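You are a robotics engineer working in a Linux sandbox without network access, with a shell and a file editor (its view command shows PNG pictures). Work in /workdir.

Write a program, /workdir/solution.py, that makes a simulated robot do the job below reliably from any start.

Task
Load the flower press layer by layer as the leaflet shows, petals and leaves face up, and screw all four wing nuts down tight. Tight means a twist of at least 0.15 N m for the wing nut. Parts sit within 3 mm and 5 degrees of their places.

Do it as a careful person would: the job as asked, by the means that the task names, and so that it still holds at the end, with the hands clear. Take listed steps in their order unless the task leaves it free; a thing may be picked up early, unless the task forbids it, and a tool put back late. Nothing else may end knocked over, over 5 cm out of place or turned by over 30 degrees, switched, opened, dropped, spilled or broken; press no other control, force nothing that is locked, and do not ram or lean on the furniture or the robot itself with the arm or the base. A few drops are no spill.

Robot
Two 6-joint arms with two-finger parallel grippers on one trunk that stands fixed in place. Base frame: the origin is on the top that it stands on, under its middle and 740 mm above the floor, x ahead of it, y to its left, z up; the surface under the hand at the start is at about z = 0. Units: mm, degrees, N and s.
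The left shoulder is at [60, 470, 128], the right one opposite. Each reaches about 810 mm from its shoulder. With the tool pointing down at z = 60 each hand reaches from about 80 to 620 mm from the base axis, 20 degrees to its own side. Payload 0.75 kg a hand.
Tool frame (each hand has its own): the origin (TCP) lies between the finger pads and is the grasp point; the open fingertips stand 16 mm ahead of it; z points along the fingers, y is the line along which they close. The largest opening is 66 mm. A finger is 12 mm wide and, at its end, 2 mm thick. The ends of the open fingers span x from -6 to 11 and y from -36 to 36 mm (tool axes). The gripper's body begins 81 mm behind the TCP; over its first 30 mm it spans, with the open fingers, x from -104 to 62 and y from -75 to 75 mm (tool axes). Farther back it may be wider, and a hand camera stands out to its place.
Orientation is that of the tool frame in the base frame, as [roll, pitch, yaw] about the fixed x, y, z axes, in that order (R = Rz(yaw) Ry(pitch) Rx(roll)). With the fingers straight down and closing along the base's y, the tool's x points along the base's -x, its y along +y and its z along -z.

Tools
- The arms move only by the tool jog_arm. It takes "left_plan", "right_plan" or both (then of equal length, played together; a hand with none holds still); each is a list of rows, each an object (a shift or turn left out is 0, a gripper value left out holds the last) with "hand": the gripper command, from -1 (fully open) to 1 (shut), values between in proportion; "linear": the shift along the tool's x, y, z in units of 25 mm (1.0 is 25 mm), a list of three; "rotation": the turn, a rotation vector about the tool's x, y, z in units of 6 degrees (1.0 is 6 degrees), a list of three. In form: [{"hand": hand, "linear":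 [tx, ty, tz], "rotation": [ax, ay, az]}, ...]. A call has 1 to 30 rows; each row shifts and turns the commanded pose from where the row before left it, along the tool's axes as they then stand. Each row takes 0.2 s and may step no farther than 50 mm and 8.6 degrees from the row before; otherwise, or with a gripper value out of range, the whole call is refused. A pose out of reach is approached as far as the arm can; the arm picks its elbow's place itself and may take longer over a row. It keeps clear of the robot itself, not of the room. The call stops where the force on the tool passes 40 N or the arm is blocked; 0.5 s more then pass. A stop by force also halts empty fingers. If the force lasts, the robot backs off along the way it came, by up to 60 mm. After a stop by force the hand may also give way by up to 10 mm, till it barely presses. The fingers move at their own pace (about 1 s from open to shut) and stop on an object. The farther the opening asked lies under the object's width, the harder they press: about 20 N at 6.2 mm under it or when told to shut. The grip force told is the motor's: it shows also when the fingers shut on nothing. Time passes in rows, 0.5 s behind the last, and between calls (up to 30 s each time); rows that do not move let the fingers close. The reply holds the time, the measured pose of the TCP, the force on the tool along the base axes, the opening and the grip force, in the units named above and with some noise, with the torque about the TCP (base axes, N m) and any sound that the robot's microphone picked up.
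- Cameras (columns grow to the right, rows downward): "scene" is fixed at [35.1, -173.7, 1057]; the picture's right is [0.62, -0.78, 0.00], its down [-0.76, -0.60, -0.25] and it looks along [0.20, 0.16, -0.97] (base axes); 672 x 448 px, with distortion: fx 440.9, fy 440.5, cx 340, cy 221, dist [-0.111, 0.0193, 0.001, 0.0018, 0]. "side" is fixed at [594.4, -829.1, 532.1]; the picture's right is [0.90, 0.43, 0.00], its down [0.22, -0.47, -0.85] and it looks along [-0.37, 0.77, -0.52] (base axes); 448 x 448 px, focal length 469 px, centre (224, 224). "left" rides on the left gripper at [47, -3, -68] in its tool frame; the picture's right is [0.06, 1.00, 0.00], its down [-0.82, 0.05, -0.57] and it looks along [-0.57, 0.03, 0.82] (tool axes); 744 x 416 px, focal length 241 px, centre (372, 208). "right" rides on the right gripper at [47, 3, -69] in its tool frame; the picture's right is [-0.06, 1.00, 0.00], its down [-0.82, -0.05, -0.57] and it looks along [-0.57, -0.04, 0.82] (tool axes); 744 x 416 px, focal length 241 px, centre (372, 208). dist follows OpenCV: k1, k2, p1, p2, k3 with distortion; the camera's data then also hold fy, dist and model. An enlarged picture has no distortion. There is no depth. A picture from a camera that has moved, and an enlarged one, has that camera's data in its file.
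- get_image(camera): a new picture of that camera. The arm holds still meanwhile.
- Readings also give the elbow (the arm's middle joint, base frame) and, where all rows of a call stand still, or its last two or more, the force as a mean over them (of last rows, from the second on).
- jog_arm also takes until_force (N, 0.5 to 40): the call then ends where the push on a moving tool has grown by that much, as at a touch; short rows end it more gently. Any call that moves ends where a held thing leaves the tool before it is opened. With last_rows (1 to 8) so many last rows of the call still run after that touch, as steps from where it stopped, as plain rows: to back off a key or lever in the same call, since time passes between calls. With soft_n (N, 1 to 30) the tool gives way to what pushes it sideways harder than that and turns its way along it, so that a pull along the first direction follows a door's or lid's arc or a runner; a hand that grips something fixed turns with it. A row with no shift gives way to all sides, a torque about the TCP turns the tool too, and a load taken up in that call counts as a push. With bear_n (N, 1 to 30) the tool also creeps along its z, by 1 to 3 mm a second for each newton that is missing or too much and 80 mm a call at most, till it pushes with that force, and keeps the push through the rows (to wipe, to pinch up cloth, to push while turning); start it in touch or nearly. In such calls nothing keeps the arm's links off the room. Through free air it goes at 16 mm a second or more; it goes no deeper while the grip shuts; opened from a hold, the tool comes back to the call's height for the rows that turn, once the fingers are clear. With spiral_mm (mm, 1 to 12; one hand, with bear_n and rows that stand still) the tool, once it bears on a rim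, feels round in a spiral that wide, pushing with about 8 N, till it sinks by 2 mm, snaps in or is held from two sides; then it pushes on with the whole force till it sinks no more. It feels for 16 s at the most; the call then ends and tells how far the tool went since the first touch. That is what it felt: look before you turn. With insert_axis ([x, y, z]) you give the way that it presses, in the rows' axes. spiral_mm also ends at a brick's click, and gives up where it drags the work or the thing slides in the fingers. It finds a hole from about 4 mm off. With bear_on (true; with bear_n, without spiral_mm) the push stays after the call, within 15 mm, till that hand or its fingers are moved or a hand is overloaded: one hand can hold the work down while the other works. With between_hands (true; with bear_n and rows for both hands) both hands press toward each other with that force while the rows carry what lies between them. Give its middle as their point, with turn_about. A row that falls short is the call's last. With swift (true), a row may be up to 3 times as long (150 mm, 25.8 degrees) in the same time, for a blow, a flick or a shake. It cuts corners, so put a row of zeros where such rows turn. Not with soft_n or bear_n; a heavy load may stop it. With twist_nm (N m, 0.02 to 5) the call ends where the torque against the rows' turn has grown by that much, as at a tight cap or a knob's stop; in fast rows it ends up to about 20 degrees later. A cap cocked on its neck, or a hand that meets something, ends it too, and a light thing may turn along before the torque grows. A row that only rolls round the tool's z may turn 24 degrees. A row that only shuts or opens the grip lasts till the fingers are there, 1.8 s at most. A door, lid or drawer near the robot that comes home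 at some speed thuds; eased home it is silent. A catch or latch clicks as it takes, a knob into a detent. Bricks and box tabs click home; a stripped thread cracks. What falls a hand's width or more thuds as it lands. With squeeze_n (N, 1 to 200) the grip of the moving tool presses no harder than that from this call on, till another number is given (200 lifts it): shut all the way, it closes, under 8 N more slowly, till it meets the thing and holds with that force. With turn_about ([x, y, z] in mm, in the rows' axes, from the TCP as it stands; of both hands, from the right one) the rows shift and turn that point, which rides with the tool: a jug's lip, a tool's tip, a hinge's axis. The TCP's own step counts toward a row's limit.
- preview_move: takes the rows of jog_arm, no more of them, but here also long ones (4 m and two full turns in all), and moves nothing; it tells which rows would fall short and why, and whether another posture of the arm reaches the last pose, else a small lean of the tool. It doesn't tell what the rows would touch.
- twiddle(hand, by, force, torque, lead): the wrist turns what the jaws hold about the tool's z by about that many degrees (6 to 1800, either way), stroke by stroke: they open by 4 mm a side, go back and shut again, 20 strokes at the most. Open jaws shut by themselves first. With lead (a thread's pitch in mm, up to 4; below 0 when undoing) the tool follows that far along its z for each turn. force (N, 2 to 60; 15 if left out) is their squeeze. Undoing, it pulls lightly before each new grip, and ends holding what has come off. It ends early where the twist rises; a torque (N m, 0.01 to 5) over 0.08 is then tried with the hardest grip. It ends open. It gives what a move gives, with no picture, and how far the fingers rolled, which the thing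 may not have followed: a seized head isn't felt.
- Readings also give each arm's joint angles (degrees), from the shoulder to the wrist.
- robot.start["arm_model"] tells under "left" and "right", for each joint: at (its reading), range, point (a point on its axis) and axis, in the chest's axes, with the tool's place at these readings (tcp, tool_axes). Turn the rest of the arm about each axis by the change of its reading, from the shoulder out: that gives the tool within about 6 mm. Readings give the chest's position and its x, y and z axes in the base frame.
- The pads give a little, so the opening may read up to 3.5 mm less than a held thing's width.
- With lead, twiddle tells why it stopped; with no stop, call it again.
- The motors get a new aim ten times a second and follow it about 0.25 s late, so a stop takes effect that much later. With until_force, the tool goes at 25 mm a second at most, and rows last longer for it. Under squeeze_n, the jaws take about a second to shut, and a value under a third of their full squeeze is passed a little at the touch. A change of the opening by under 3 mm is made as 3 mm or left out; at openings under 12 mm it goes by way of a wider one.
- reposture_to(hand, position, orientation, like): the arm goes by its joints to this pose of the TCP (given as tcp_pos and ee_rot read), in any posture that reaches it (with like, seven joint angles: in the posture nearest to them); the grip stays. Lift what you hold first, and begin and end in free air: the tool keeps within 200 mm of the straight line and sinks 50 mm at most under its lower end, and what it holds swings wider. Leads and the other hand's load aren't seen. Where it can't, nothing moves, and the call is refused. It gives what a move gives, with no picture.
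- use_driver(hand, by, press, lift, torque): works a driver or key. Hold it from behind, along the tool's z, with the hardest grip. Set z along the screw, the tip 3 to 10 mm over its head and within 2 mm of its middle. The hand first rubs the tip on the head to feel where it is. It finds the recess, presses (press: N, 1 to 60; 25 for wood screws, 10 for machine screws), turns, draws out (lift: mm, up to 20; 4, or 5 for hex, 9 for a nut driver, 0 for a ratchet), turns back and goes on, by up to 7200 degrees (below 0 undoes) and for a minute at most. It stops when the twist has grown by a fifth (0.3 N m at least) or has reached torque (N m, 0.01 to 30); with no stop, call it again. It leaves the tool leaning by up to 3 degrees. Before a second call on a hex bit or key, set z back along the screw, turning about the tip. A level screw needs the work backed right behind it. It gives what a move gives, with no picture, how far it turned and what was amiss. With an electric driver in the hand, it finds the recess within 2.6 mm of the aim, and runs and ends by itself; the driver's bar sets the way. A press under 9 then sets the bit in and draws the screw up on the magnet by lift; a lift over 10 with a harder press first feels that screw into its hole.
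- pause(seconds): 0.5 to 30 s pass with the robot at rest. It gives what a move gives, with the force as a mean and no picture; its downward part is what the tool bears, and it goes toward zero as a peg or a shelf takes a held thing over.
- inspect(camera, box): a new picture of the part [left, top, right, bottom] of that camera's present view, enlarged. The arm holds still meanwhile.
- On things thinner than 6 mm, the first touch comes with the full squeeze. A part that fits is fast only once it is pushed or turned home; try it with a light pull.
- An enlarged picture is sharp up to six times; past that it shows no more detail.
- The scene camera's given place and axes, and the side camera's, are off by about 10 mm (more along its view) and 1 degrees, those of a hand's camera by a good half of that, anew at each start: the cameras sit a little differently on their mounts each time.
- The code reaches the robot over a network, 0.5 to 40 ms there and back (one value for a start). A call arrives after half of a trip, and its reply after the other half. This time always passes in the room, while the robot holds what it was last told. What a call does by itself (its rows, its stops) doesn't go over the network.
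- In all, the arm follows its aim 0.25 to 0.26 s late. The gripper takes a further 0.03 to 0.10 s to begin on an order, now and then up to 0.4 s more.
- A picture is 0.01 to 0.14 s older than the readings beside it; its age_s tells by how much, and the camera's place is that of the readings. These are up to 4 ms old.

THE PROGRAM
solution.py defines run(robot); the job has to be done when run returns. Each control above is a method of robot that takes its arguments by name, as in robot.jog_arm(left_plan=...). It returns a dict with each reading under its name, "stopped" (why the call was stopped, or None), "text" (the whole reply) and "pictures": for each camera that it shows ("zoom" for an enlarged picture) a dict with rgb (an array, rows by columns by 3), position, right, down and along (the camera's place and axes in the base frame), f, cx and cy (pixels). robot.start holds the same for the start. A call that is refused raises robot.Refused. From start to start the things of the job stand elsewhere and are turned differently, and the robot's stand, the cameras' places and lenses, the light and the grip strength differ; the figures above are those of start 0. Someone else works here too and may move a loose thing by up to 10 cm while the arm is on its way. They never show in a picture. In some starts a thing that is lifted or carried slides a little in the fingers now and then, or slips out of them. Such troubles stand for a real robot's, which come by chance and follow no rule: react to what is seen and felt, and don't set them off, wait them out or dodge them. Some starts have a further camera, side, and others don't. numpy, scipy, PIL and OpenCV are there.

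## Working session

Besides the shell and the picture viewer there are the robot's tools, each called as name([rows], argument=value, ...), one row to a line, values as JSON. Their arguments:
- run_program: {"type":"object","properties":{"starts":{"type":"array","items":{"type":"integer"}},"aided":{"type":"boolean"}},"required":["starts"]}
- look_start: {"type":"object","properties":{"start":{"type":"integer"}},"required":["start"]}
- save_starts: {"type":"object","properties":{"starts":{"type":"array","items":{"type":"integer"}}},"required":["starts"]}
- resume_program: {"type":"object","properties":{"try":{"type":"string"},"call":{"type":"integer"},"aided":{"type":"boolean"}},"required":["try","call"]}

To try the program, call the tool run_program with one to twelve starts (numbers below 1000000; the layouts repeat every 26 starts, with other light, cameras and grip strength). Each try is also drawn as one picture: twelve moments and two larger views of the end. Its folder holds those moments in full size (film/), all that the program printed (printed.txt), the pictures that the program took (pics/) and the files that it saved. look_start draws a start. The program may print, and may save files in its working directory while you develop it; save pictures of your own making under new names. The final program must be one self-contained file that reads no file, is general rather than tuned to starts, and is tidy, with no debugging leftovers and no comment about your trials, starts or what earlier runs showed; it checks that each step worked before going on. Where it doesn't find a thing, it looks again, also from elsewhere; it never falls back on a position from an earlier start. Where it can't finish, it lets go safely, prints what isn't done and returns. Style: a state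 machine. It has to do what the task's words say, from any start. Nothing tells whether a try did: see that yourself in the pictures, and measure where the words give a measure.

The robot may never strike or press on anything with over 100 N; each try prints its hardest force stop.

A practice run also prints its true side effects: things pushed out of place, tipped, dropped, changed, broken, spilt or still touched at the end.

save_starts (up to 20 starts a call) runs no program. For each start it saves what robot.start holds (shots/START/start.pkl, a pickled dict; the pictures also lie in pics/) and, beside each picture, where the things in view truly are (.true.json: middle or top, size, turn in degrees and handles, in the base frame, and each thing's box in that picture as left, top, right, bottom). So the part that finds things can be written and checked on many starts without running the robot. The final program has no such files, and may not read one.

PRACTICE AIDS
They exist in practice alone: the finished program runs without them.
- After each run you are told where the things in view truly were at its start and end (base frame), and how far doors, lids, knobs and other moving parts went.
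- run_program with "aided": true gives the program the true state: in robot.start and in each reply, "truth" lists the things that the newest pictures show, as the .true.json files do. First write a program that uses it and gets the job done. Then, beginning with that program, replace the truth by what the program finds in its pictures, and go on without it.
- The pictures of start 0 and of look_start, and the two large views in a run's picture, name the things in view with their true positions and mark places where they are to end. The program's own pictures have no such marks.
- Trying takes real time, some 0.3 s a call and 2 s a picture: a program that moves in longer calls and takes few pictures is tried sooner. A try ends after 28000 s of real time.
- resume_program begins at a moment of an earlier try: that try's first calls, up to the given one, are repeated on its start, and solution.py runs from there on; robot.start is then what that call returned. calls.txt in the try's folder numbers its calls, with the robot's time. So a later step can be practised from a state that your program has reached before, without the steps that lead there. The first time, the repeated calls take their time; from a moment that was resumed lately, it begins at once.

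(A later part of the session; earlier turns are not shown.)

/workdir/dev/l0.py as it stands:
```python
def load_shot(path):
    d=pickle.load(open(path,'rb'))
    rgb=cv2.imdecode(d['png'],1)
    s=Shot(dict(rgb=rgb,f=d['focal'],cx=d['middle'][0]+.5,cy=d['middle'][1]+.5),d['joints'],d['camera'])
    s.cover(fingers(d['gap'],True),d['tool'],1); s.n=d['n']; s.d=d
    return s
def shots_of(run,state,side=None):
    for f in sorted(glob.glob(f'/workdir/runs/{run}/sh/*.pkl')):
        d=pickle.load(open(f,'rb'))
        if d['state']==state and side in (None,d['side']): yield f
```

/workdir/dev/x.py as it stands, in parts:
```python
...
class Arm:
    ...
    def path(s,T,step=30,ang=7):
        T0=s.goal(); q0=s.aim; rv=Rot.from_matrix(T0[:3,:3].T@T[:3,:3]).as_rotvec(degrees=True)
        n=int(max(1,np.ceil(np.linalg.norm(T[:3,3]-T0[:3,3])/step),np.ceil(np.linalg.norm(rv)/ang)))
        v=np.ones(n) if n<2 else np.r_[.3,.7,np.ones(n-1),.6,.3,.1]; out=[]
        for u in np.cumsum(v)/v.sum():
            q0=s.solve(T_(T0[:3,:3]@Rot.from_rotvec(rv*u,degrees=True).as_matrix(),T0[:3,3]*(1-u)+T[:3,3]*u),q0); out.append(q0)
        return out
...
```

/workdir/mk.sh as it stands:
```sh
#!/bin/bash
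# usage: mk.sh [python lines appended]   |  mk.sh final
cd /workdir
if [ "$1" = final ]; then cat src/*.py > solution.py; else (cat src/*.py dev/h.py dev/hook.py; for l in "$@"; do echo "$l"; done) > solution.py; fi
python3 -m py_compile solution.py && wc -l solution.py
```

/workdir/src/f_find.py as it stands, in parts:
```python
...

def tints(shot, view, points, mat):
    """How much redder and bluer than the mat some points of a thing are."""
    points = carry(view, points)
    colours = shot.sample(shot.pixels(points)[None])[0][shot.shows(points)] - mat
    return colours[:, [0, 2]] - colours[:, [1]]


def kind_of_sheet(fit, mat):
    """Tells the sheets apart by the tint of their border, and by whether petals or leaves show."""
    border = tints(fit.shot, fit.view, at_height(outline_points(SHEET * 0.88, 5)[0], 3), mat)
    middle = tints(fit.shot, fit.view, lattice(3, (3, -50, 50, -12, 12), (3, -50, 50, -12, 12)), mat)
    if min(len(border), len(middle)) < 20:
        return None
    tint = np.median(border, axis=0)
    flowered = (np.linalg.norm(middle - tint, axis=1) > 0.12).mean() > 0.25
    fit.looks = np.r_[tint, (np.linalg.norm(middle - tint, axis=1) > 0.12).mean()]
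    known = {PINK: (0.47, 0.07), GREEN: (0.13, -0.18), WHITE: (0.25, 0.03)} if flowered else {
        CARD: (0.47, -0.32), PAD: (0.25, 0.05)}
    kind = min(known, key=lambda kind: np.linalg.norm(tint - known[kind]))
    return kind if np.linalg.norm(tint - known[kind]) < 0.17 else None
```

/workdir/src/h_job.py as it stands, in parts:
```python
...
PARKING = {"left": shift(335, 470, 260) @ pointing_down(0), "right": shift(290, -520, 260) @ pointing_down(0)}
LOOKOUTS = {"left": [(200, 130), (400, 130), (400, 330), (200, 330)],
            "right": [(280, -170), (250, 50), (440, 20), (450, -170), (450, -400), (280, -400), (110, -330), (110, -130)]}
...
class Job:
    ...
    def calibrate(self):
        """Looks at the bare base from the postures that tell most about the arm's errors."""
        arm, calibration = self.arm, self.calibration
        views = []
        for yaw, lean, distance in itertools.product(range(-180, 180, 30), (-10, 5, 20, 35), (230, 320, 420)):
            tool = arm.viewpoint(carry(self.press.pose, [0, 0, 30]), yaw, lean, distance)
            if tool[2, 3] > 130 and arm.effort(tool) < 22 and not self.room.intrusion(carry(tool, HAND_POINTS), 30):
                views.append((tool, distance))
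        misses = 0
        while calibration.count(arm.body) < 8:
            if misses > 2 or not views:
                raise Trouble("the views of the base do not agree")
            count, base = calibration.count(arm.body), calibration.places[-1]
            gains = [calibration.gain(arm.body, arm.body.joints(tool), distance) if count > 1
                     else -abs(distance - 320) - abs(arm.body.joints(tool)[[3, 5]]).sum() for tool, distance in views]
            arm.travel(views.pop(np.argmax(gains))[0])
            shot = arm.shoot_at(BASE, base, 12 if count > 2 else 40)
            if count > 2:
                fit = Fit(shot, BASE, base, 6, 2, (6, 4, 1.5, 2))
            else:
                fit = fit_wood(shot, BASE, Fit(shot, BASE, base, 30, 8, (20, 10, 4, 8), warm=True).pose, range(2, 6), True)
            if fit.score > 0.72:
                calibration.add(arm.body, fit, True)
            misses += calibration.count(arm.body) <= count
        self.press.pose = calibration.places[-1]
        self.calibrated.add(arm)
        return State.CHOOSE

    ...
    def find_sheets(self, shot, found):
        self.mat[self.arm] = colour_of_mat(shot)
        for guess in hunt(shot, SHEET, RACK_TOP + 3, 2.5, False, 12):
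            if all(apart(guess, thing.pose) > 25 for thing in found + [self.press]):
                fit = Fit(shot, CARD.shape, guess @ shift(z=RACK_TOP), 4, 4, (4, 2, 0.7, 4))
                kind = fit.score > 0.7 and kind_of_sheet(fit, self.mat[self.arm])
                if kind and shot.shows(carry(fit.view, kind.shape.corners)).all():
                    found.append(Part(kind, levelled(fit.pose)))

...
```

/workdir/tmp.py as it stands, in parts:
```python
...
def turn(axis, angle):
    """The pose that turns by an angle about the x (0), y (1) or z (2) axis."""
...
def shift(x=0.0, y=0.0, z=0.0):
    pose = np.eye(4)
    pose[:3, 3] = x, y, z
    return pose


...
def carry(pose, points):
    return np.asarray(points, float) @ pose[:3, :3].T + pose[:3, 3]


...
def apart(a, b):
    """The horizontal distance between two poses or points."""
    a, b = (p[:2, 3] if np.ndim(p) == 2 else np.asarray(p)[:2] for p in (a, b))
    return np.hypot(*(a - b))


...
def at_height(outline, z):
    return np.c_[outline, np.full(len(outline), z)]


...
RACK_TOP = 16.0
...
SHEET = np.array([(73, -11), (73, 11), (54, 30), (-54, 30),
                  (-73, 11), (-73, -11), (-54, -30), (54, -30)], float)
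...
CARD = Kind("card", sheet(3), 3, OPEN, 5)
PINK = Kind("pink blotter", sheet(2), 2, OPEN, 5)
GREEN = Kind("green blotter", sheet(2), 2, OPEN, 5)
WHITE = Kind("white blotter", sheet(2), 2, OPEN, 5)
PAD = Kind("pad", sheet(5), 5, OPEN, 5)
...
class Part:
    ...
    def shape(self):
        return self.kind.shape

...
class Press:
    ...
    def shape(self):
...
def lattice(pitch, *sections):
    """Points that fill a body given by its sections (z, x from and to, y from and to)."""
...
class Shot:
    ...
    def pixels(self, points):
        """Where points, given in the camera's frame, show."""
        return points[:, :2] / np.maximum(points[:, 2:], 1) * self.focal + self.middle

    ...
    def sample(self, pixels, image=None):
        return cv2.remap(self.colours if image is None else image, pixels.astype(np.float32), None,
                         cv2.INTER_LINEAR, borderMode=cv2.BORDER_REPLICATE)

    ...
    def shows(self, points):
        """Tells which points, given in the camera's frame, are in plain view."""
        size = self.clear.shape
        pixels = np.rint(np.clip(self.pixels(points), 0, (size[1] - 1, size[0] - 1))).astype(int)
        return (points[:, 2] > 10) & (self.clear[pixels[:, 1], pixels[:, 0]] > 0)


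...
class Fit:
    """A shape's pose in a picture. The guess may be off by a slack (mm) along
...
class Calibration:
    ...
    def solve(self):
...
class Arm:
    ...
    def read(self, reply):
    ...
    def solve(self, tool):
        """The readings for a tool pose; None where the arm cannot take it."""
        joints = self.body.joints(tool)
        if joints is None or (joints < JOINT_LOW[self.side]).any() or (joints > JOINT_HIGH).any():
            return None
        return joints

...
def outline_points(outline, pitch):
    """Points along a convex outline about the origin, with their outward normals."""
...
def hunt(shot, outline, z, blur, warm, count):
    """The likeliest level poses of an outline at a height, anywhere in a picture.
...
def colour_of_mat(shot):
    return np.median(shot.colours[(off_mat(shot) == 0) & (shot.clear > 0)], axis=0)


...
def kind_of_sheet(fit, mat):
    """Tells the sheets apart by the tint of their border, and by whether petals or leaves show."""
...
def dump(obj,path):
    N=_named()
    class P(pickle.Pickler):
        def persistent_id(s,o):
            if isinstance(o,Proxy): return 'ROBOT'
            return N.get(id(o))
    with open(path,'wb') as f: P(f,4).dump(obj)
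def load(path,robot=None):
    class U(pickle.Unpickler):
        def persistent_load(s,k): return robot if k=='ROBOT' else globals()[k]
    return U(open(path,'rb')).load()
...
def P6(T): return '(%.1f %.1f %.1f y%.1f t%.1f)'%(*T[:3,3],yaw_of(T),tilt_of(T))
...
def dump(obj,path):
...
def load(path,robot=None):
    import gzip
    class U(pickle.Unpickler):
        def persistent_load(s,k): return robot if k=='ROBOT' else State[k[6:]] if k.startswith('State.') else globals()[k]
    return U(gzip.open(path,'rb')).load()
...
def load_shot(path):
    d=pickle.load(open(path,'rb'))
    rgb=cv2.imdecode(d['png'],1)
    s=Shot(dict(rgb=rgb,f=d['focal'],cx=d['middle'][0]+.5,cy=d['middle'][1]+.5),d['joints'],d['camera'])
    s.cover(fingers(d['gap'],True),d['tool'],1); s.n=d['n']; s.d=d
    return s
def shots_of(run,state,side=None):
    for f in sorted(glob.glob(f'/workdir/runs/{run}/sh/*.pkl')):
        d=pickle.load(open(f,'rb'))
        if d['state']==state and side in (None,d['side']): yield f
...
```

View /workdir/v/a.jpg

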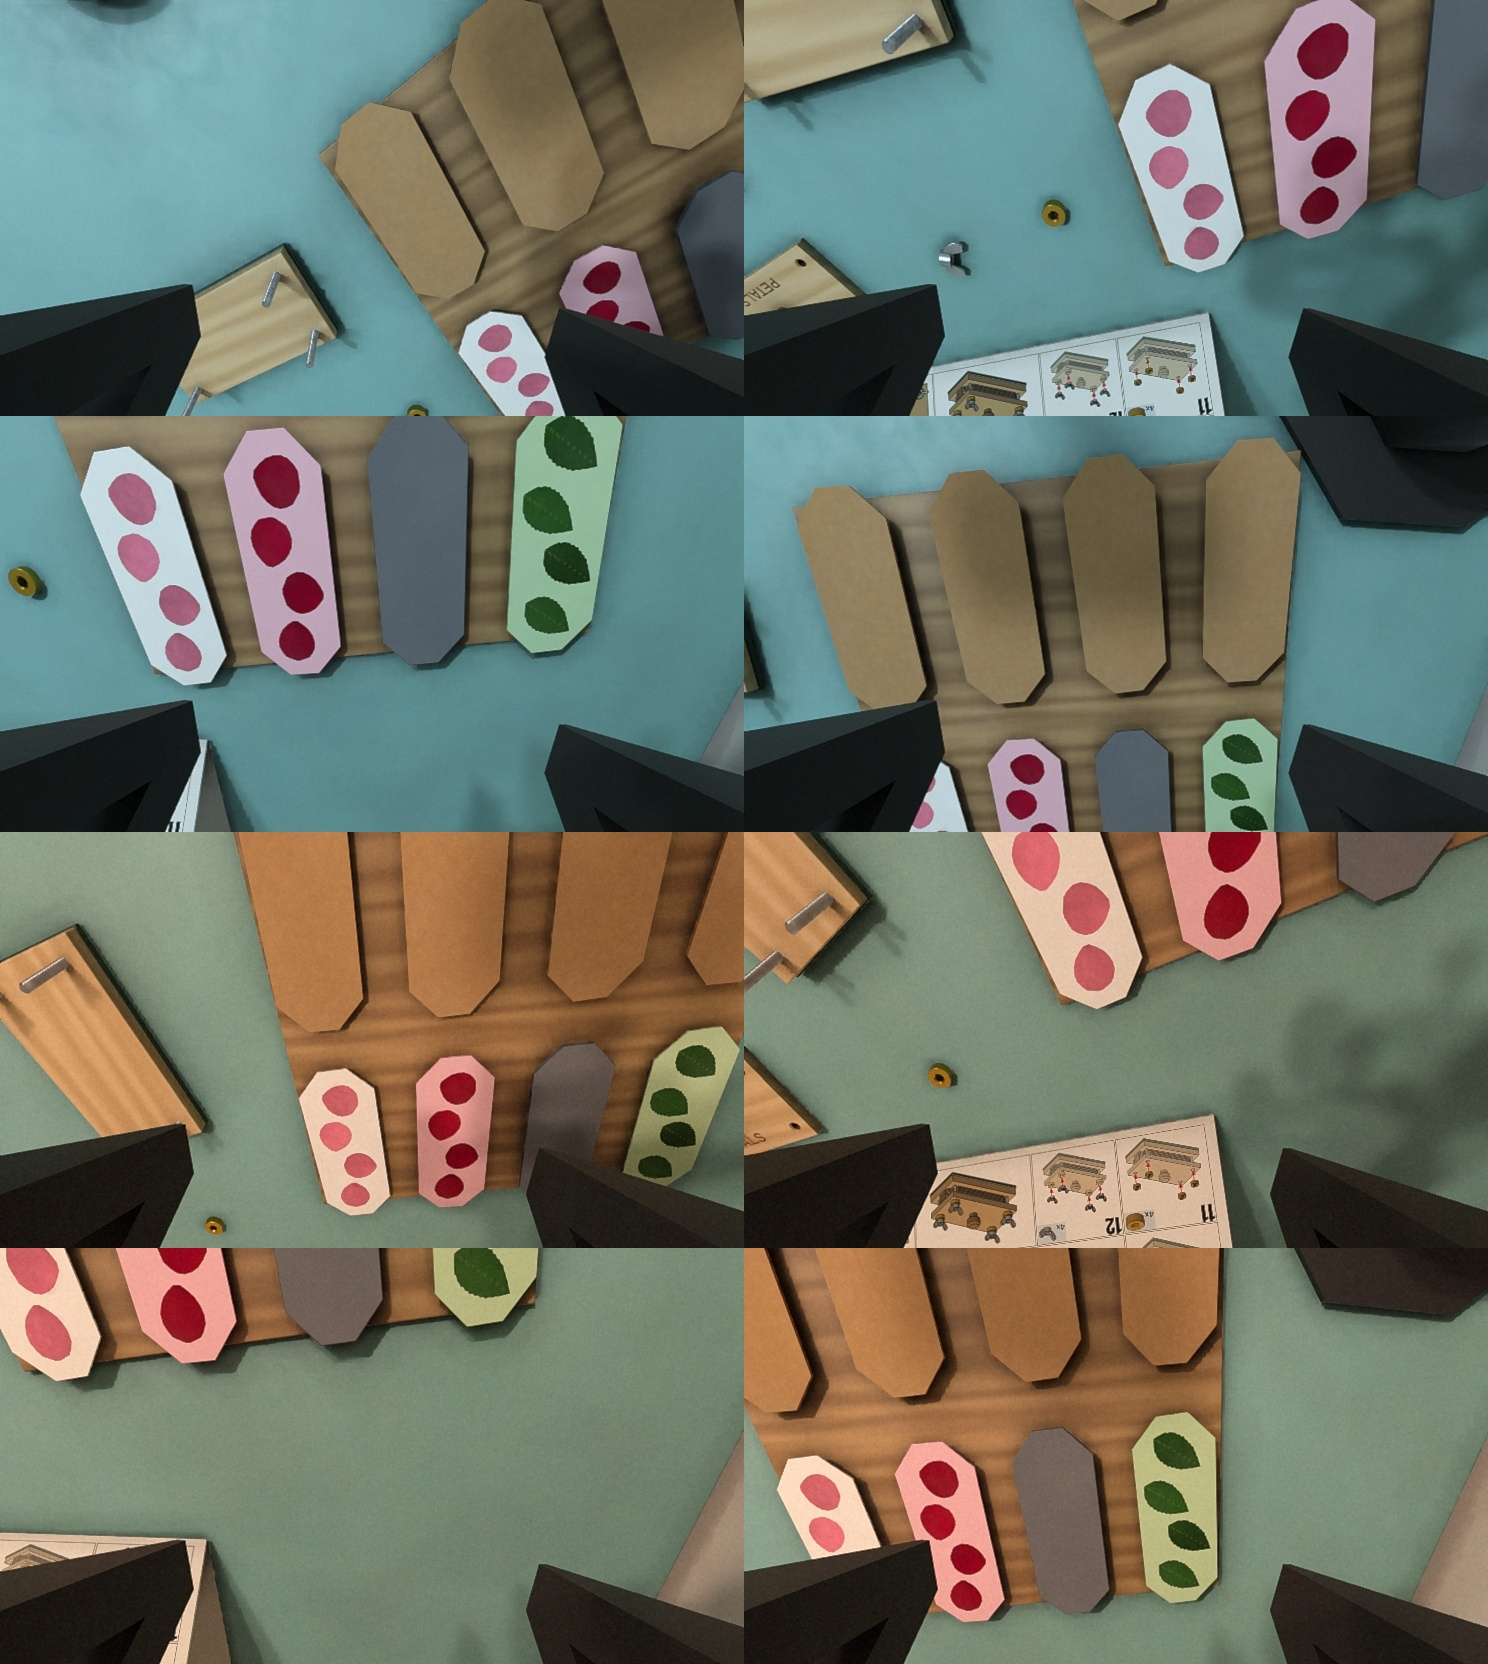

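```bash
cd /workdir && cat > dev/d3.py <<'EOF'
import json
rows=[]
for run in sorted(glob.glob('/workdir/runs/03[56]_*')):
    run=os.path.basename(run); k=int(run.split('start')[1])
    T=[t for t in json.load(open(f'/workdir/shots/{k}/pics/000_scene.true.json'))['things']] if os.path.exists(f'/workdir/shots/{k}') else []
    c=[t for t in T if t['name']=='press card'][0]
    b=[t for t in T if t['name']=='blotter']; b0=min(b,key=lambda t:t['centre'][1])
    c=min([t for t in T if t['name']=='press card'],key=lambda t:t['centre'][1])
    R=turn(2,c['yaw']+1.5)[:2,:2]
    true=[(np.array(c['centre'][:2])+R@[178*i,90*j],('card','card','card','card','white','pink','pad','green')[4*i+j]) for i in (0,1) for j in range(4)]
    for f in list(shots_of(run,'SURVEY','left'))[:8]:
        shot=load_shot(f); mat=colour_of_mat(shot)
        for guess in hunt(shot, SHEET, RACK_TOP + 3, 2.5, False, 12):
            fit = Fit(shot, CARD.shape, guess @ shift(z=RACK_TOP), 4, 4, (4, 2, 0.7, 4))
            if fit.score<.5: continue
            d,name=min((apart(fit.pose,p),n) for p,n in true)
            vis=shot.shows(carry(fit.view,at_height(outline_points(SHEET,5)[0],3))).mean()
            kd=kind_of_sheet(fit,mat)
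            if not hasattr(fit,'looks'): continue
            pts=carry(fit.view,at_height(outline_points(SHEET*.88,5)[0],3)); g=np.median(shot.sample(shot.pixels(pts)[None])[0][shot.shows(pts)][:,1])-mat[1]
            rows.append((name if d<22 else 'FALSE',run,shot.n,fit.score,vis,*fit.looks,g,d,kd.name if kd else None,P6(fit.pose)))
pickle.dump(rows,open('v/rows.pkl','wb'))
for name in ('card','white','pink','pad','green'):
    a=np.array([r[3:10] for r in rows if r[0]==name and r[4]>.7])
    print(name,len(a),'wrong',sum(r[10] is None or name not in r[10] for r in rows if r[0]==name and r[4]>.7)); print(np.percentile(a,[0,5,50,95,100],axis=0))
for r in rows:
    if r[0]=='FALSE' and r[3]>.6 and r[4]>.6: print(r[1],r[2],np.array(r[3:10]),r[10],r[11])
EOF
cat solution.py dev/l0.py dev/d3.py > tmp.py && time python3 tmp.py
```

```text
card 85 wrong 0
[[ 0.63  0.71  0.42 -0.35  0.   -0.44  0.65]
 [ 0.73  0.74  0.43 -0.34  0.   -0.41  1.09]
 [ 0.98  1.    0.46 -0.31  0.   -0.19  2.88]
 [ 0.99  1.    0.5  -0.3   0.   -0.11  7.68]
 [ 0.99  1.    0.5  -0.3   0.   -0.07  9.14]]
white 26 wrong 0
[[ 0.78  0.79  0.24 -0.    0.61  0.11  1.23]
 [ 0.82  0.88  0.24  0.    0.61  0.24  1.52]
 [ 0.97  1.    0.26  0.02  0.61  0.33  4.52]
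 [ 0.99  1.    0.28  0.03  0.62  0.42  8.9 ]
 [ 0.99  1.    0.29  0.04  0.63  0.44 10.32]]
pink 30 wrong 0
[[ 0.58  0.79  0.42  0.06  0.58 -0.17  0.44]
 [ 0.77  0.83  0.43  0.06  0.59 -0.12  0.86]
 [ 0.97  1.    0.48  0.08  0.6   0.14  3.86]
 [ 0.99  1.    0.51  0.08  0.61  0.19  7.71]
 [ 0.99  1.    0.51  0.09  0.61  0.19 10.63]]
pad 26 wrong 0
[[ 0.53  0.71  0.24  0.02  0.   -0.95  0.65]
 [ 0.82  0.74  0.24  0.03  0.   -0.85  1.4 ]
 [ 0.97  1.    0.25  0.06  0.   -0.34  3.29]
 [ 0.99  1.    0.26  0.07  0.   -0.3   6.38]
 [ 0.99  1.    0.27  0.07  0.   -0.28 10.64]]
green 18 wrong 0
[[ 0.77  0.82  0.12 -0.21  0.54  0.01  1.04]
 [ 0.83  0.82  0.12 -0.2   0.54  0.18  2.3 ]
 [ 0.98  1.    0.13 -0.18  0.55  0.26  4.29]
 [ 0.99  1.    0.14 -0.18  0.56  0.29  5.82]
 [ 0.99  1.    0.15 -0.18  0.58  0.34  8.28]]
035_start9 128 [  0.68   1.     0.29  -0.02   0.13   0.18 169.32] pad (567.8 57.6 16.2 y93.1 t0.1)
036_start25 75 [  0.61   1.     0.27  -0.04   0.03   0.08 174.62] pad (572.7 124.8 16.4 y92.4 t0.3)
real	0m32.994s
user	0m50.201s
sys	0m0.898s
```

```bash
cd /workdir && python3 - <<'EOF'
s=open('src/f_find.py').read()
a=s.index('def tints')
s=s[:a]+'''def tints(shot, view, points, mat):
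    """How much redder, lighter and bluer than the mat some points of a thing are."""
    points = carry(view, points)
    colours = shot.sample(shot.pixels(points)[None])[0][shot.shows(points)] - mat
    return colours - colours[:, [1]] * [1, 0, 1]


def kind_of_sheet(fit, mat):
    """Tells the sheets apart by the tint of their border, and by whether petals or leaves show."""
    border = tints(fit.shot, fit.view, at_height(outline_points(SHEET * 0.88, 5)[0], 3), mat)
    middle = tints(fit.shot, fit.view, lattice(3, (3, -50, 50, -12, 12), (3, -50, 50, -12, 12)), mat)
    if min(len(border), len(middle)) < 20:
        return None
    red, light, blue = np.median(border, axis=0)
    if (np.linalg.norm(middle[:, ::2] - [red, blue], axis=1) > 0.12).mean() > 0.25:
        known = {PINK: (0.47, 0.07), GREEN: (0.13, -0.18), WHITE: (0.26, 0.02)}
    else:
        known = {CARD: (0.46, -0.32), PAD: (0.25, 0.06)} if light < -0.05 else {CARD: (0.46, -0.32)}
    return next((kind for kind, tint in known.items() if apart(tint, (red, blue)) < 0.1), None)
'''
open('src/f_find.py','w').write(s)
s=open('src/h_job.py').read()
s=s.replace('''            if all(apart(guess, thing.pose) > 25 for thing in found + [self.press]):
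                fit = Fit(shot, CARD.shape, guess @ shift(z=RACK_TOP), 4, 4, (4, 2, 0.7, 4))
                kind = fit.score > 0.7 and kind_of_sheet(fit, self.mat[self.arm])
                if kind and shot.shows(carry(fit.view, kind.shape.corners)).all():
''','''            if all(apart(guess, thing.pose) > 25 for thing in found + [self.press]):
                fit = Fit(shot, CARD.shape, guess @ shift(z=RACK_TOP), 4, 4, (4, 2, 0.7, 4))
                kind = fit.score > 0.75 and kind_of_sheet(fit, self.mat[self.arm])
                if kind and shot.shows(carry(fit.view, kind.shape.corners)).mean() > 0.7:
''')
s=s.replace('''LOOKOUTS = {"left": [(200, 130), (400, 130), (400, 330), (200, 330)],''','''LOOKOUTS = {"left": [(160, 120), (290, 120), (420, 120), (420, 370), (290, 370), (190, 320)],''')
s=s.replace('''            if misses > 2 or not views:
''','''            views = [view for view in views if arm.solve(view[0]) is not None]
            if misses > 2 or not views:
''')
open('src/h_job.py','w').write(s)
EOF
./mk.sh
```

```text
1986 solution.py
```

run_program(starts=[0,8], aided=true)

```text
start 0: the program ran to its end; ended at 539 s after 281 calls; force stops 0; side effects: none; picture: runs/038_start0/film.png
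truly, at the start (base frame, mm): press base middle [299.0, -99.0, 37.0], turned -4.0 degrees; press card middle [181.0, 56.0, 18.0], turned 9.0 degrees; blotter middle [338.0, 177.0, 17.0], turned 9.0 degrees; press card middle [165.0, 144.0, 18.0], turned 11.0 degrees; blotter middle [305.0, 354.0, 17.0], turned 12.0 degrees; press card middle [148.0, 233.0, 18.0], turned 12.0 degrees; blotter middle [354.0, 88.0, 17.0], turned 12.0 degrees; press card middle [132.0, 321.0, 18.0], turned 9.0 degrees; press pad middle [321.0, 265.0, 19.0], turned 11.0 degrees; top board middle [465.0, -259.0, 19.0], turned -82.0 degrees; collar middle [464.0, -47.0, 5.0], turned -123.0 degrees; collar middle [186.0, -185.0, 5.0], turned -80.0 degrees; collar middle [292.0, -318.0, 5.0], turned -16.0 degrees; collar middle [274.0, -276.0, 5.0], turned -7.0 degrees; wing nut middle [129.0, -61.0, 7.0], turned 88.0 degrees; wing nut middle [191.0, -244.0, 7.0], turned -99.0 degrees
truly, at the end (base frame, mm): press base middle [245.0, -73.0, 37.0], turned -39.0 degrees; press card middle [181.0, 56.0, 18.0], turned 9.0 degrees; blotter middle [338.0, 177.0, 17.0], turned 9.0 degrees; press card middle [165.0, 144.0, 18.0], turned 11.0 degrees; blotter middle [305.0, 354.0, 17.0], turned 12.0 degrees; press card middle [148.0, 233.0, 18.0], turned 12.0 degrees; blotter middle [354.0, 88.0, 17.0], turned 12.0 degrees; press card middle [132.0, 321.0, 18.0], turned 9.0 degrees; press pad middle [321.0, 265.0, 19.0], turned 11.0 degrees; top board middle [465.0, -259.0, 19.0], turned -82.0 degrees; collar middle [464.0, -47.0, 5.0], turned -123.0 degrees; collar middle [186.0, -185.0, 5.0], turned -80.0 degrees; collar middle [292.0, -318.0, 5.0], turned -16.0 degrees; collar middle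 [274.0, -276.0, 5.0], turned -7.0 degrees; wing nut middle [129.0, -61.0, 7.0], turned 88.0 degrees; wing nut middle [191.0, -244.0, 7.0], turned -99.0 degrees
[115] LAY_LAYER: there is no room for the hand
[138] LAY_LAYER: there is no room for the hand
[161] LAY_LAYER: there is no room for the hand
[184] LAY_LAYER: there is no room for the hand
[207] LAY_LAYER: there is no room for the hand
[230] LAY_LAYER: there is no room for the hand
[253] LAY_LAYER: there is no room for the hand
[276] LAY_LAYER: there is no room for the hand
Not done: the card is not laid; the pink blotter is not laid; the card is not laid; the green blotter is not laid; the card is not laid; the white blotter is not laid; the card is not laid; the pad is not laid; the top board is not laid; 4 collars are not on; 4 wing nuts are not tight
calls 281 time 539.2

start 8: the program ran to its end; ended at 1481 s after 848 calls; force stops 0; side effects: none; picture: runs/038_start8/film.png
truly, at the start (base frame, mm): press base middle [286.0, -48.0, 37.0], turned -14.0 degrees; press card middle [259.0, 142.0, 18.0], turned 0.0 degrees; blotter middle [432.0, 237.0, 17.0], turned 0.0 degrees; press card middle [256.0, 232.0, 18.0], turned 2.0 degrees; blotter middle [427.0, 417.0, 17.0], turned 3.0 degrees; press card middle [253.0, 322.0, 18.0], turned 3.0 degrees; blotter middle [435.0, 147.0, 17.0], turned 3.0 degrees; press card middle [251.0, 412.0, 18.0], turned 0.0 degrees; press pad middle [429.0, 327.0, 19.0], turned 2.0 degrees; top board middle [541.0, -328.0, 19.0], turned 137.0 degrees; collar middle [479.0, 22.0, 5.0], turned -23.0 degrees; collar middle [396.0, -289.0, 5.0], turned -84.0 degrees; collar middle [244.0, -176.0, 5.0], turned 137.0 degrees; collar middle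 [367.0, -250.0, 5.0], turned 50.0 degrees; wing nut middle [303.0, -144.0, 7.0], turned 99.0 degrees; wing nut middle [277.0, -239.0, 7.0], turned 60.0 degrees
truly, at the end (base frame, mm): press base middle [268.0, -58.0, 37.0], turned -31.0 degrees; press card middle [270.0, -56.0, 23.0], turned 148.0 degrees; blotter middle [269.0, -56.0, 26.0], turned -32.0 degrees; press card middle [269.0, -57.0, 28.0], turned 149.0 degrees; blotter middle [268.0, -57.0, 31.0], turned -31.0 degrees; press card middle [269.0, -57.0, 33.0], turned 149.0 degrees; blotter middle [269.0, -56.0, 35.0], turned -32.0 degrees; press card middle [270.0, -56.0, 38.0], turned 148.0 degrees; press pad middle [270.0, -58.0, 42.0], turned -31.0 degrees; top board middle [505.0, -359.0, 19.0], turned 130.0 degrees; collar middle [479.0, 22.0, 5.0], turned -23.0 degrees; collar middle [396.0, -289.0, 5.0], turned -84.0 degrees; collar middle [244.0, -176.0, 5.0], turned 137.0 degrees; collar middle [367.0, -250.0, 5.0], turned 50.0 degrees; wing nut middle [295.0, -178.0, 7.0], turned 51.0 degrees; wing nut middle [277.0, -239.0, 7.0], turned 60.0 degrees
[67] MOVE_PRESS: the wing nut is not in the fingers as it should be
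[449] LAY_LAYER: the press is not where it was
[488] SIGHT_PRESS: the press is not where it was
[537] LAY_LAYER: the press is not where it was
[596] LAY_LAYER: the press is not where it was
[654] LAY_LAYER: the press is not where it was
[713] LAY_LAYER: the press is not where it was
[773] LAY_LAYER: the top board is not in the fingers as it should be
[835] LAY_LAYER: the press is not where it was
Not done: the top board is not laid; 4 collars are not on; 4 wing nuts are not tight
calls 848 time 1481.1
```

```bash
cd /workdir && ls runs | tail -4 && sed -n '/MOVE_PRESS/,/^\[138/p' runs/038_start0/trace.txt | cut -c1-330 | head -60
```

```text
036_start7
037_start0
038_start0
038_start8
[54 98s] == MOVE_PRESS right L0 C0 N0 (291.9 -97.6 0.0 y-4.2 t0.0)
    [56] sight press s=0.96 n=343 (291.6 -98.5 0.7 y-4.3 t0.6) 
    [60] sight press s=0.97 n=300 (291.9 -98.4 0.9 y-4.3 t0.7) 
    [61] sight press s=0.97 n=301 (291.9 -98.4 0.9 y-4.3 t0.7) 
[72 124s] == FIND_PRESS right L0 C0 N0 (240.0 -68.0 0.9 y-35.8 t0.0)
    [76] find_press press s=0.99 n=592 (237.5 -71.8 -0.4 y-38.7 t0.3) 
    [76] find_press top_board s=0.10 n=442 (239.7 -69.3 0.5 y-38.8 t1.0) 
[77 134s] == CALIBRATE left L0 C0 N0 (237.4 -71.3 0.0 y-38.6 t0.0)
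    [79] calibrate press s=0.90 n=472 (223.3 -60.9 -2.6 y-38.2 t4.8) 
    [81] calibrate press s=0.96 n=602 (250.7 -75.4 1.5 y-39.9 t1.0) 
    [84] calibrate press s=0.97 n=467 (244.2 -75.5 -1.2 y-39.8 t0.8) 
    [87] calibrate press s=0.85 n=550 (243.5 -72.2 -0.6 y-39.4 t0.2) 
    [89] calibrate press s=0.93 n=473 (242.3 -73.3 0.1 y-39.4 t0.2) 
    [92] calibrate press s=0.97 n=305 (243.1 -73.0 0.4 y-39.4 t0.3) 
    [96] calibrate press s=0.97 n=364 (243.2 -72.5 -0.2 y-39.5 t0.4) 
    [99] calibrate press s=0.86 n=528 (243.1 -72.1 -0.6 y-39.6 t0.1) 
[99 199s] misfits [15. 14. 12. 11. 21.  6.  6.  4.  5.  3.  3.  2. 15.  2.  3.  2.  2.  3.  1.] [ 1.7   0.1   0.84 -4.38 -1.98  0.29  0.   -0.11  0.03 -0.07  0.06 -0.    2.94  3.91  0.82 -0.   -0.   -0.01 -0.09 -1.41  0.25]
[99 199s] == SURVEY left L0 C0 N0 (243.5 -72.1 0.0 y-39.5 t0.0)
    [101] find_sheets card s=0.99 n=276 (164.8 145.8 16.4 y10.0 t0.3) 
    [103] find_sheets card s=0.96 n=213 (323.8 266.6 14.2 y9.8 t0.3) 
    [105] find_sheets card s=0.52 n=143 (600.9 116.5 16.4 y162.2 t0.1) 
    [107] find_sheets card s=0.43 n=179 (379.6 150.2 16.0 y99.2 t0.0) 
    [109] find_sheets card s=0.44 n=305 (238.9 306.1 16.1 y98.4 t0.0) 
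    [111] find_sheets card s=0.54 n=319 (182.6 287.9 18.7 y99.8 t0.2) 
[111 218s] parts card(149.4 234.6 15.4 y11.2 t0.0) card(180.2 57.2 17.0 y8.4 t0.0) card(164.8 145.8 16.4 y10.0 t0.0) card(133.8 323.0 15.7 y8.3 t0.0) white blotter(352.3 88.6 16.8 y11.4 t0.0) pink blotter(337.1 176.6 16.4 y8.4 t0.0) green blotter(306.2 352.6 15.8 y11.6 t0.0) pad(323.8 266.6 14.2 y9.8 t0.0)
[111 218s] == SIGHT_PRESS left L0 C0 N0 (243.5 -72.1 0.0 y-39.5 t0.0)
    [114] sight press s=0.98 n=485 (243.5 -72.6 0.3 y-39.5 t0.0) 
    [115] sight_press card s=0.32 n=435 (241.4 -75.3 23.9 y-39.3 t0.1) 
[115 230s] == LAY_LAYER left L0 C0 N0 (243.5 -72.6 0.3 y-39.5 t0.0)
[115 230s] !! TROUBLE there is no room for the hand
[115 230s] == RECOVER left L0 C0 N0 (243.5 -72.6 0.3 y-39.5 t0.0)
[117 232s] == FIND_PRESS left L0 C0 N0 (243.5 -72.6 0.3 y-39.5 t0.0)
    [122] find_press press s=0.82 n=599 (243.9 -72.9 -0.7 y-39.5 t0.4) 
    [122] find_press top_board s=0.63 n=404 (247.4 -78.7 2.0 y-39.8 t0.7) 
[122 242s] == SURVEY left L0 C0 N0 (243.8 -72.3 0.0 y-39.5 t0.0)
    [124] find_sheets card s=0.99 n=250 (164.5 145.7 17.0 y10.0 t0.4) 
    [126] find_sheets card s=0.98 n=208 (324.0 266.5 14.2 y9.9 t0.3) 
    [128] find_sheets card s=0.47 n=176 (562.8 87.2 15.6 y101.7 t0.1) 
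    [130] find_sheets card s=0.76 n=207 (307.0 356.0 16.6 y11.4 t0.1) 
    [132] find_sheets card s=0.99 n=294 (304.6 355.0 15.1 y11.4 t0.6) 
    [134] find_sheets card s=0.58 n=264 (111.9 411.1 16.9 y53.1 t0.1) 
[134 260s] parts card(149.1 234.3 16.1 y11.4 t0.0) card(180.1 56.9 17.0 y8.6 t0.0) card(164.5 145.7 17.0 y10.0 t0.0) card(133.6 323.0 15.9 y8.3 t0.0) white blotter(352.6 88.6 16.8 y11.5 t0.0) pink blotter(337.1 176.8 17.0 y8.4 t0.0) pad(324.0 266.5 14.2 y9.9 t0.0) green blotter(304.6 355.0 15.1 y11.4 t0.0)
[134 260s] == SIGHT_PRESS left L0 C0 N0 (243.8 -72.3 0.0 y-39.5 t0.0)
    [137] sight press s=0.96 n=486 (243.2 -72.5 0.1 y-39.6 t0.0) 
    [138] sight_press card s=0.38 n=436 (246.1 -69.4 23.6 y-41.7 t0.2) 
[138 272s] == LAY_LAYER left L0 C0 N0 (243.2 -72.5 0.1 y-39.6 t0.0)
```

```bash
cd /workdir && sed -n '/MOVE_PRESS/,/^\[537/p' runs/038_start8/trace.txt | grep -v -E 'fit_small_part|find_sheets|find_board|calibrate press' | cut -c1-170 | head -230
```

```text
[58 106s] == MOVE_PRESS right L0 C0 N0 (284.2 -42.3 0.0 y166.1 t0.0)
    [61] pick wing_nut s=0.66 n=179 (292.5 -140.6 5.2 y99.3 t90.4) 
    [63] pick wing_nut s=0.68 n=253 (292.4 -141.0 5.5 y99.7 t89.9) 
    [67] check_load wing_nut s=0.45 n=202 (296.5 -146.3 10.0 y96.7 t75.6) 
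[67 129s] !! TROUBLE the wing nut is not in the fingers as it should be
[67 129s] == RECOVER right L0 C0 N0 (284.2 -42.3 0.0 y166.1 t0.0)
[74 142s] == FIND_PRESS right L0 C0 N0 (284.2 -42.3 0.0 y166.1 t0.0)
    [79] find_press press s=0.79 n=596 (283.5 -42.1 0.3 y166.3 t0.2) 
    [79] find_press top_board s=0.13 n=422 (286.4 -42.0 6.8 y166.6 t1.6) 
[79 153s] == SURVEY right L0 C0 N0 (283.0 -41.9 0.0 y166.3 t0.0)
[103 182s] parts wing nut(208.5 -319.5 6.6 y6.0 t88.8) collar(243.5 -170.0 -0.1 y-0.0 t0.0) wing nut(269.0 -229.1 6.7 y61.2 t88.0) wing nut(293.8 -294.3 6.9 y-78.4 t91.3)
[103 182s] == MOVE_PRESS right L0 C0 N0 (283.0 -41.9 0.0 y166.3 t0.0)
    [105] sight press s=0.94 n=151 (284.7 -41.4 0.8 y165.8 t0.3) 
    [107] sight press s=0.95 n=123 (284.7 -41.7 0.7 y165.9 t0.2) 
    [108] sight press s=0.95 n=125 (284.8 -41.7 0.7 y165.9 t0.3) 
[117 203s] == FIND_PRESS right L0 C0 N0 (270.0 -51.1 0.7 y149.1 t0.0)
    [121] find_press press s=0.77 n=596 (266.5 -52.4 -0.1 y149.8 t0.1) 
    [121] find_press top_board s=0.21 n=423 (269.9 -49.0 -1.0 y149.8 t0.0) 
[122 215s] == CALIBRATE left L0 C0 N0 (266.3 -52.4 0.0 y149.8 t0.0)
[142 271s] misfits [ 5.  2.  3.  3.  3.  9.  3.  2. 15.  3.  1.  0.  7.  6.  5.  3.  2.  2.  2.  2.] [ 0.2  -0.1  -0.43 -0.21 -0.34 -0.77  0.    0.22 -0.05 -0.18  0.06 -0
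[142 271s] == SURVEY left L0 C0 N0 (271.1 -56.5 0.0 y149.2 t0.0)
[154 290s] parts card(260.7 143.4 17.7 y0.2 t0.0) card(258.3 233.4 17.1 y1.7 t0.0) card(256.0 322.5 16.9 y3.1 t0.0) white blotter(435.9 147.3 19.3 y3.2 t0.0) pink blotter
[154 290s] == SIGHT_PRESS left L0 C0 N0 (271.1 -56.5 0.0 y149.2 t0.0)
    [157] sight press s=0.97 n=495 (271.4 -56.2 0.0 y149.2 t0.2) 
    [158] sight_press card s=0.38 n=432 (269.9 -59.0 23.8 y149.6 t0.3) 
[158 302s] == LAY_LAYER left L0 C0 N0 (271.4 -56.2 0.0 y149.2 t0.0)
    [161] pick card s=0.98 n=426 (261.2 143.2 17.5 y0.2 t0.1) 
    [168] pick card s=0.96 n=453 (261.2 143.0 17.5 y0.2 t0.2) 
    [172] check_load card s=0.99 n=382 (255.9 146.9 25.7 y0.1 t1.9) 
    [176] check_load card s=0.95 n=371 (320.4 36.7 95.0 y149.3 t1.6) 
    [177] lay_layer press s=0.96 n=298 (271.3 -57.0 -0.1 y149.2 t0.2) 
    [179] check_load card s=0.99 n=372 (270.9 -50.4 99.2 y149.1 t1.1) 
    [183] check_load card s=0.98 n=371 (271.4 -55.8 81.1 y149.3 t0.2) 
    [185] check_load card s=0.98 n=372 (271.3 -57.1 64.5 y149.4 t0.4) 
[187 359s] == SIGHT_PRESS left L0 C0 N0 (271.4 -56.2 0.0 y149.2 t0.0)
    [190] sight press s=0.99 n=486 (271.4 -56.5 0.1 y149.3 t0.3) 
    [191] sight_press card s=0.96 n=443 (271.7 -56.4 22.6 y148.7 t0.3) 
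[191 363s] == LAY_LAYER left L1 C0 N0 (271.4 -56.5 0.1 y149.3 t0.0)
    [193] pick pink_blotter s=0.99 n=435 (434.9 237.5 18.3 y-179.8 t0.4) 
    [197] pick pink_blotter s=0.99 n=454 (435.0 237.5 18.1 y-179.8 t0.4) 
    [201] check_load pink_blotter s=0.99 n=376 (429.6 242.2 25.8 y-179.7 t0.8) 
    [205] check_load pink_blotter s=0.99 n=371 (323.8 34.3 103.2 y149.2 t0.9) 
    [206] lay_layer press s=0.96 n=266 (271.2 -57.0 0.0 y149.2 t0.3) 
    [208] check_load pink_blotter s=0.99 n=368 (270.9 -51.7 98.5 y149.1 t0.8) 
    [215] check_load pink_blotter s=0.99 n=373 (270.9 -56.8 82.9 y149.3 t0.3) 
    [217] check_load pink_blotter s=0.99 n=370 (270.6 -57.6 61.1 y149.1 t0.4) 
[219 408s] == SIGHT_PRESS left L1 C0 N0 (271.4 -56.5 0.1 y149.3 t0.0)
    [222] sight press s=0.84 n=474 (271.3 -56.6 -0.0 y149.3 t0.2) 
    [223] sight_press pink_blotter s=0.99 n=450 (271.8 -55.1 25.7 y148.6 t0.3) 
[223 411s] == LAY_LAYER left L2 C0 N0 (271.3 -56.6 -0.0 y149.3 t0.0)
    [226] pick card s=0.99 n=429 (259.0 233.0 17.7 y1.7 t0.2) 
    [230] pick card s=0.99 n=454 (259.0 232.9 17.6 y1.7 t0.2) 
    [234] check_load card s=0.98 n=375 (254.5 235.9 29.0 y1.7 t1.7) 
    [238] check_load card s=0.96 n=368 (322.3 34.4 99.6 y149.5 t1.0) 
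    [239] lay_layer press s=0.95 n=254 (271.3 -56.9 0.1 y149.3 t0.3) 
    [241] check_load card s=0.99 n=370 (272.5 -53.2 99.7 y149.3 t0.9) 
    [248] check_load card s=0.99 n=367 (270.5 -56.7 82.3 y149.0 t0.3) 
    [255] check_load card s=0.99 n=369 (271.6 -57.0 82.4 y149.2 t0.0) 
    [257] check_load card s=0.98 n=369 (271.4 -56.5 62.6 y149.3 t0.1) 
[259 484s] == SIGHT_PRESS left L2 C0 N0 (271.3 -56.6 -0.0 y149.3 t0.0)
    [262] sight press s=0.95 n=432 (271.3 -56.3 -0.0 y149.3 t0.3) 
    [263] sight_press card s=0.98 n=453 (271.1 -56.0 27.5 y149.0 t0.5) 
[263 487s] == LAY_LAYER left L3 C0 N0 (271.3 -56.3 -0.0 y149.3 t0.0)
    [265] pick green_blotter s=0.99 n=426 (430.2 417.3 18.6 y-176.8 t0.3) 
    [269] pick green_blotter s=0.99 n=452 (430.3 417.5 18.3 y-176.8 t0.2) 
    [273] check_load green_blotter s=0.99 n=377 (422.8 419.1 28.5 y-177.0 t0.7) 
    [276] check_load green_blotter s=0.98 n=370 (321.7 35.3 100.9 y149.8 t1.5) 
    [277] lay_layer press s=0.92 n=249 (271.3 -56.9 0.0 y149.2 t0.3) 
    [279] check_load green_blotter s=0.99 n=373 (267.9 -51.7 98.4 y149.5 t1.0) 
    [284] check_load green_blotter s=0.99 n=373 (271.5 -56.5 82.1 y149.1 t0.1) 
    [286] check_load green_blotter s=0.99 n=374 (271.0 -56.3 63.6 y149.3 t0.5) 
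[288 529s] == SIGHT_PRESS left L3 C0 N0 (271.3 -56.3 -0.0 y149.3 t0.0)
    [291] sight press s=0.94 n=428 (271.1 -56.4 0.0 y149.2 t0.2) 
    [292] sight_press green_blotter s=0.99 n=441 (271.1 -55.7 30.7 y148.9 t0.3) 
[292 532s] == LAY_LAYER left L4 C0 N0 (271.1 -56.4 0.0 y149.2 t0.0)
    [295] pick card s=0.99 n=420 (256.6 322.8 18.0 y3.3 t0.1) 
    [299] pick card s=0.97 n=452 (256.5 322.7 17.9 y3.3 t0.2) 
    [303] check_load card s=0.99 n=380 (250.8 325.1 32.2 y3.4 t1.6) 
    [307] check_load card s=0.97 n=372 (320.4 36.3 99.6 y149.5 t1.2) 
    [308] lay_layer press s=0.94 n=248 (271.3 -57.1 -0.1 y149.2 t0.2) 
    [310] check_load card s=0.99 n=370 (271.9 -51.2 99.0 y149.2 t0.9) 
    [316] check_load card s=0.99 n=369 (270.7 -56.5 81.0 y149.3 t0.2) 
    [318] check_load card s=0.98 n=371 (270.8 -55.7 63.4 y149.3 t0.1) 
[320 587s] == SIGHT_PRESS left L4 C0 N0 (271.1 -56.4 0.0 y149.2 t0.0)
    [323] sight press s=0.94 n=418 (271.5 -56.3 -0.0 y149.3 t0.2) 
    [324] sight_press card s=0.99 n=459 (272.1 -55.6 32.3 y148.8 t0.1) 
[324 590s] == LAY_LAYER left L5 C0 N0 (271.5 -56.3 -0.0 y149.3 t0.0)
    [326] pick white_blotter s=0.99 n=437 (437.3 147.4 18.0 y-176.8 t0.3) 
    [331] pick white_blotter s=0.99 n=453 (437.4 147.7 18.1 y-176.8 t0.3) 
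    [335] check_load white_blotter s=0.99 n=376 (432.6 152.5 22.1 y-176.9 t1.2) 
    [338] check_load white_blotter s=0.99 n=374 (321.8 35.9 87.5 y149.9 t1.0) 
    [339] lay_layer press s=0.93 n=244 (271.2 -56.6 0.4 y149.2 t0.3) 
    [341] check_load white_blotter s=0.99 n=371 (271.7 -51.7 100.0 y149.7 t0.7) 
    [348] check_load white_blotter s=0.99 n=373 (271.7 -56.8 80.3 y149.3 t0.2) 
    [350] check_load white_blotter s=0.99 n=373 (271.3 -55.8 63.4 y149.4 t0.1) 
[352 635s] == SIGHT_PRESS left L5 C0 N0 (271.5 -56.3 -0.0 y149.3 t0.0)
    [355] sight press s=0.93 n=407 (271.6 -56.5 0.2 y149.3 t0.3) 
    [356] sight_press white_blotter s=0.99 n=460 (272.2 -55.0 35.7 y148.6 t0.5) 
[356 638s] == LAY_LAYER left L6 C0 N0 (271.6 -56.5 0.2 y149.3 t0.0)
    [359] pick card s=0.99 n=410 (254.4 412.5 18.4 y0.3 t0.2) 
    [363] pick card s=0.99 n=454 (254.3 412.5 18.2 y0.3 t0.2) 
    [367] check_load card s=0.97 n=379 (247.1 413.0 33.1 y0.4 t1.6) 
    [371] check_load card s=0.94 n=372 (322.5 35.8 99.7 y149.8 t1.3) 
    [372] lay_layer press s=0.90 n=174 (271.2 -56.8 0.2 y149.1 t0.3) 
    [374] check_load card s=0.99 n=374 (272.2 -51.2 99.3 y149.4 t0.9) 
    [381] check_load card s=0.99 n=371 (271.3 -57.7 81.8 y149.1 t0.2) 
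    [383] check_load card s=0.99 n=370 (271.5 -56.3 82.3 y149.6 t0.2) 
    [385] check_load card s=0.99 n=371 (271.8 -55.6 62.6 y149.0 t0.6) 
[387 697s] == SIGHT_PRESS left L6 C0 N0 (271.6 -56.5 0.2 y149.3 t0.0)
    [390] sight press s=0.90 n=402 (271.2 -56.5 -0.1 y149.3 t0.2) 
    [391] sight_press card s=0.99 n=460 (272.6 -54.9 36.9 y148.7 t0.1) 
[391 700s] == LAY_LAYER left L7 C0 N0 (271.2 -56.5 -0.1 y149.3 t0.0)
    [393] pick pad s=0.99 n=419 (432.8 327.2 17.1 y-178.3 t0.4) 
    [399] pick pad s=0.98 n=452 (432.9 327.4 17.3 y-178.2 t0.9) 
    [403] check_load pad s=0.99 n=369 (427.4 329.3 27.4 y-178.4 t0.8) 
    [406] check_load pad s=0.99 n=363 (322.9 35.1 100.8 y149.5 t0.2) 
    [407] lay_layer press s=0.88 n=155 (271.4 -56.8 0.2 y149.2 t0.2) 
    [409] check_load pad s=0.90 n=365 (273.2 -53.8 100.5 y149.4 t0.5) 
    [416] check_load pad s=0.90 n=362 (270.3 -56.1 82.7 y149.1 t0.2) 
    [421] check_load pad s=0.90 n=362 (271.0 -56.1 82.1 y149.2 t0.1) 
    [423] check_load pad s=0.90 n=362 (272.3 -56.4 62.9 y149.3 t0.1) 
[425 758s] == SIGHT_PRESS left L7 C0 N0 (271.2 -56.5 -0.1 y149.3 t0.0)
    [428] sight press s=0.79 n=391 (271.2 -56.2 -0.1 y149.3 t0.1) 
    [429] sight_press pad s=0.98 n=468 (272.4 -56.6 39.2 y149.1 t0.3) 
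[431 772s] == SIGHT_PRESS right L8 C0 N0 (271.2 -56.2 -0.1 y149.3 t0.0)
    [433] sight press s=0.93 n=291 (272.4 -56.7 0.2 y148.9 t0.4) 
    [434] sight_press top_board s=0.00 n=543 (273.9 -54.6 45.7 y148.9 t0.1) 
[434 778s] == LAY_LAYER right L8 C0 N0 (272.4 -56.7 0.2 y148.9 t0.0)
    [437] pick top_board s=0.98 n=554 (545.7 -325.0 2.8 y137.0 t0.2) 
    [440] pick top_board s=0.98 n=540 (545.8 -325.0 3.1 y137.0 t0.4) 
    [444] check_load top_board s=0.93 n=467 (538.5 -324.9 6.5 y136.9 t1.6) 
    [448] check_load top_board s=0.92 n=465 (221.3 -144.2 95.2 y-31.8 t3.4) 
    [449] lay_layer press s=0.00 n=0 (272.4 -56.7 0.2 y148.9 t0.0) 
[449 809s] !! TROUBLE the press is not where it was
[449 809s] == RECOVER right L8 C0 N0 (272.4 -56.7 0.2 y148.9 t0.0)
[456 828s] == FIND_PRESS right L8 C0 N0 (272.4 -56.7 0.2 y148.9 t0.0)
    [461] find_press press s=0.91 n=501 (271.0 -56.4 0.0 y149.1 t0.1) 
[461 837s] == SURVEY right L8 C0 N0 (271.0 -56.4 0.0 y149.1 t0.0)
[486 864s] parts wing nut(210.8 -322.3 6.7 y5.4 t86.8) collar(247.6 -173.1 0.0 y0.0 t0.0) wing nut(272.4 -232.4 7.1 y60.1 t88.4) wing nut(296.5 -298.0 7.0 y-79.1 t91.3) w
[486 864s] == SIGHT_PRESS right L8 C0 N0 (271.0 -56.4 0.0 y149.1 t0.0)
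    [488] sight press s=0.16 n=292 (268.7 -54.6 0.2 y148.9 t0.2) 
[488 868s] !! TROUBLE the press is not where it was
[488 868s] == RECOVER right L8 C0 N0 (271.0 -56.4 0.0 y149.1 t0.0)
[489 868s] == FIND_PRESS right L8 C0 N0 (271.0 -56.4 0.0 y149.1 t0.0)
    [492] find_press press s=0.91 n=503 (271.9 -56.5 -0.1 y149.1 t0.2) 
[492 872s] == SURVEY right L8 C0 N0 (272.0 -56.6 0.0 y149.1 t0.0)
[516 898s] parts collar(247.1 -173.1 0.0 y-0.0 t0.1) wing nut(271.8 -232.5 6.9 y60.5 t89.1) wing nut(295.9 -298.0 7.0 y-79.2 t91.4) wing nut(290.9 -169.6 6.9 y51.9 t88.3)
[516 898s] == SIGHT_PRESS right L8 C0 N0 (272.0 -56.6 0.0 y149.1 t0.0)
    [518] sight press s=0.92 n=292 (272.5 -56.8 0.0 y148.9 t0.4) 
    [519] sight_press top_board s=0.00 n=541 (272.5 -53.8 44.9 y148.9 t0.0) 
[519 902s] == LAY_LAYER right L8 C0 N0 (272.5 -56.8 0.0 y148.9 t0.0)
    [522] pick top_board s=0.98 n=565 (545.6 -325.7 3.0 y137.0 t0.3) 
    [528] pick top_board s=0.99 n=539 (545.7 -325.7 3.1 y137.0 t0.4) 
    [532] check_load top_board s=0.98 n=462 (538.3 -326.6 4.8 y137.3 t0.9) 
    [536] check_load top_board s=0.94 n=462 (218.8 -143.2 95.1 y-31.7 t2.7) 
    [537] lay_layer press s=0.00 n=0 (272.5 -56.8 0.0 y148.9 t0.0) 
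[537 940s] !! TROUBLE the press is not where it was
```

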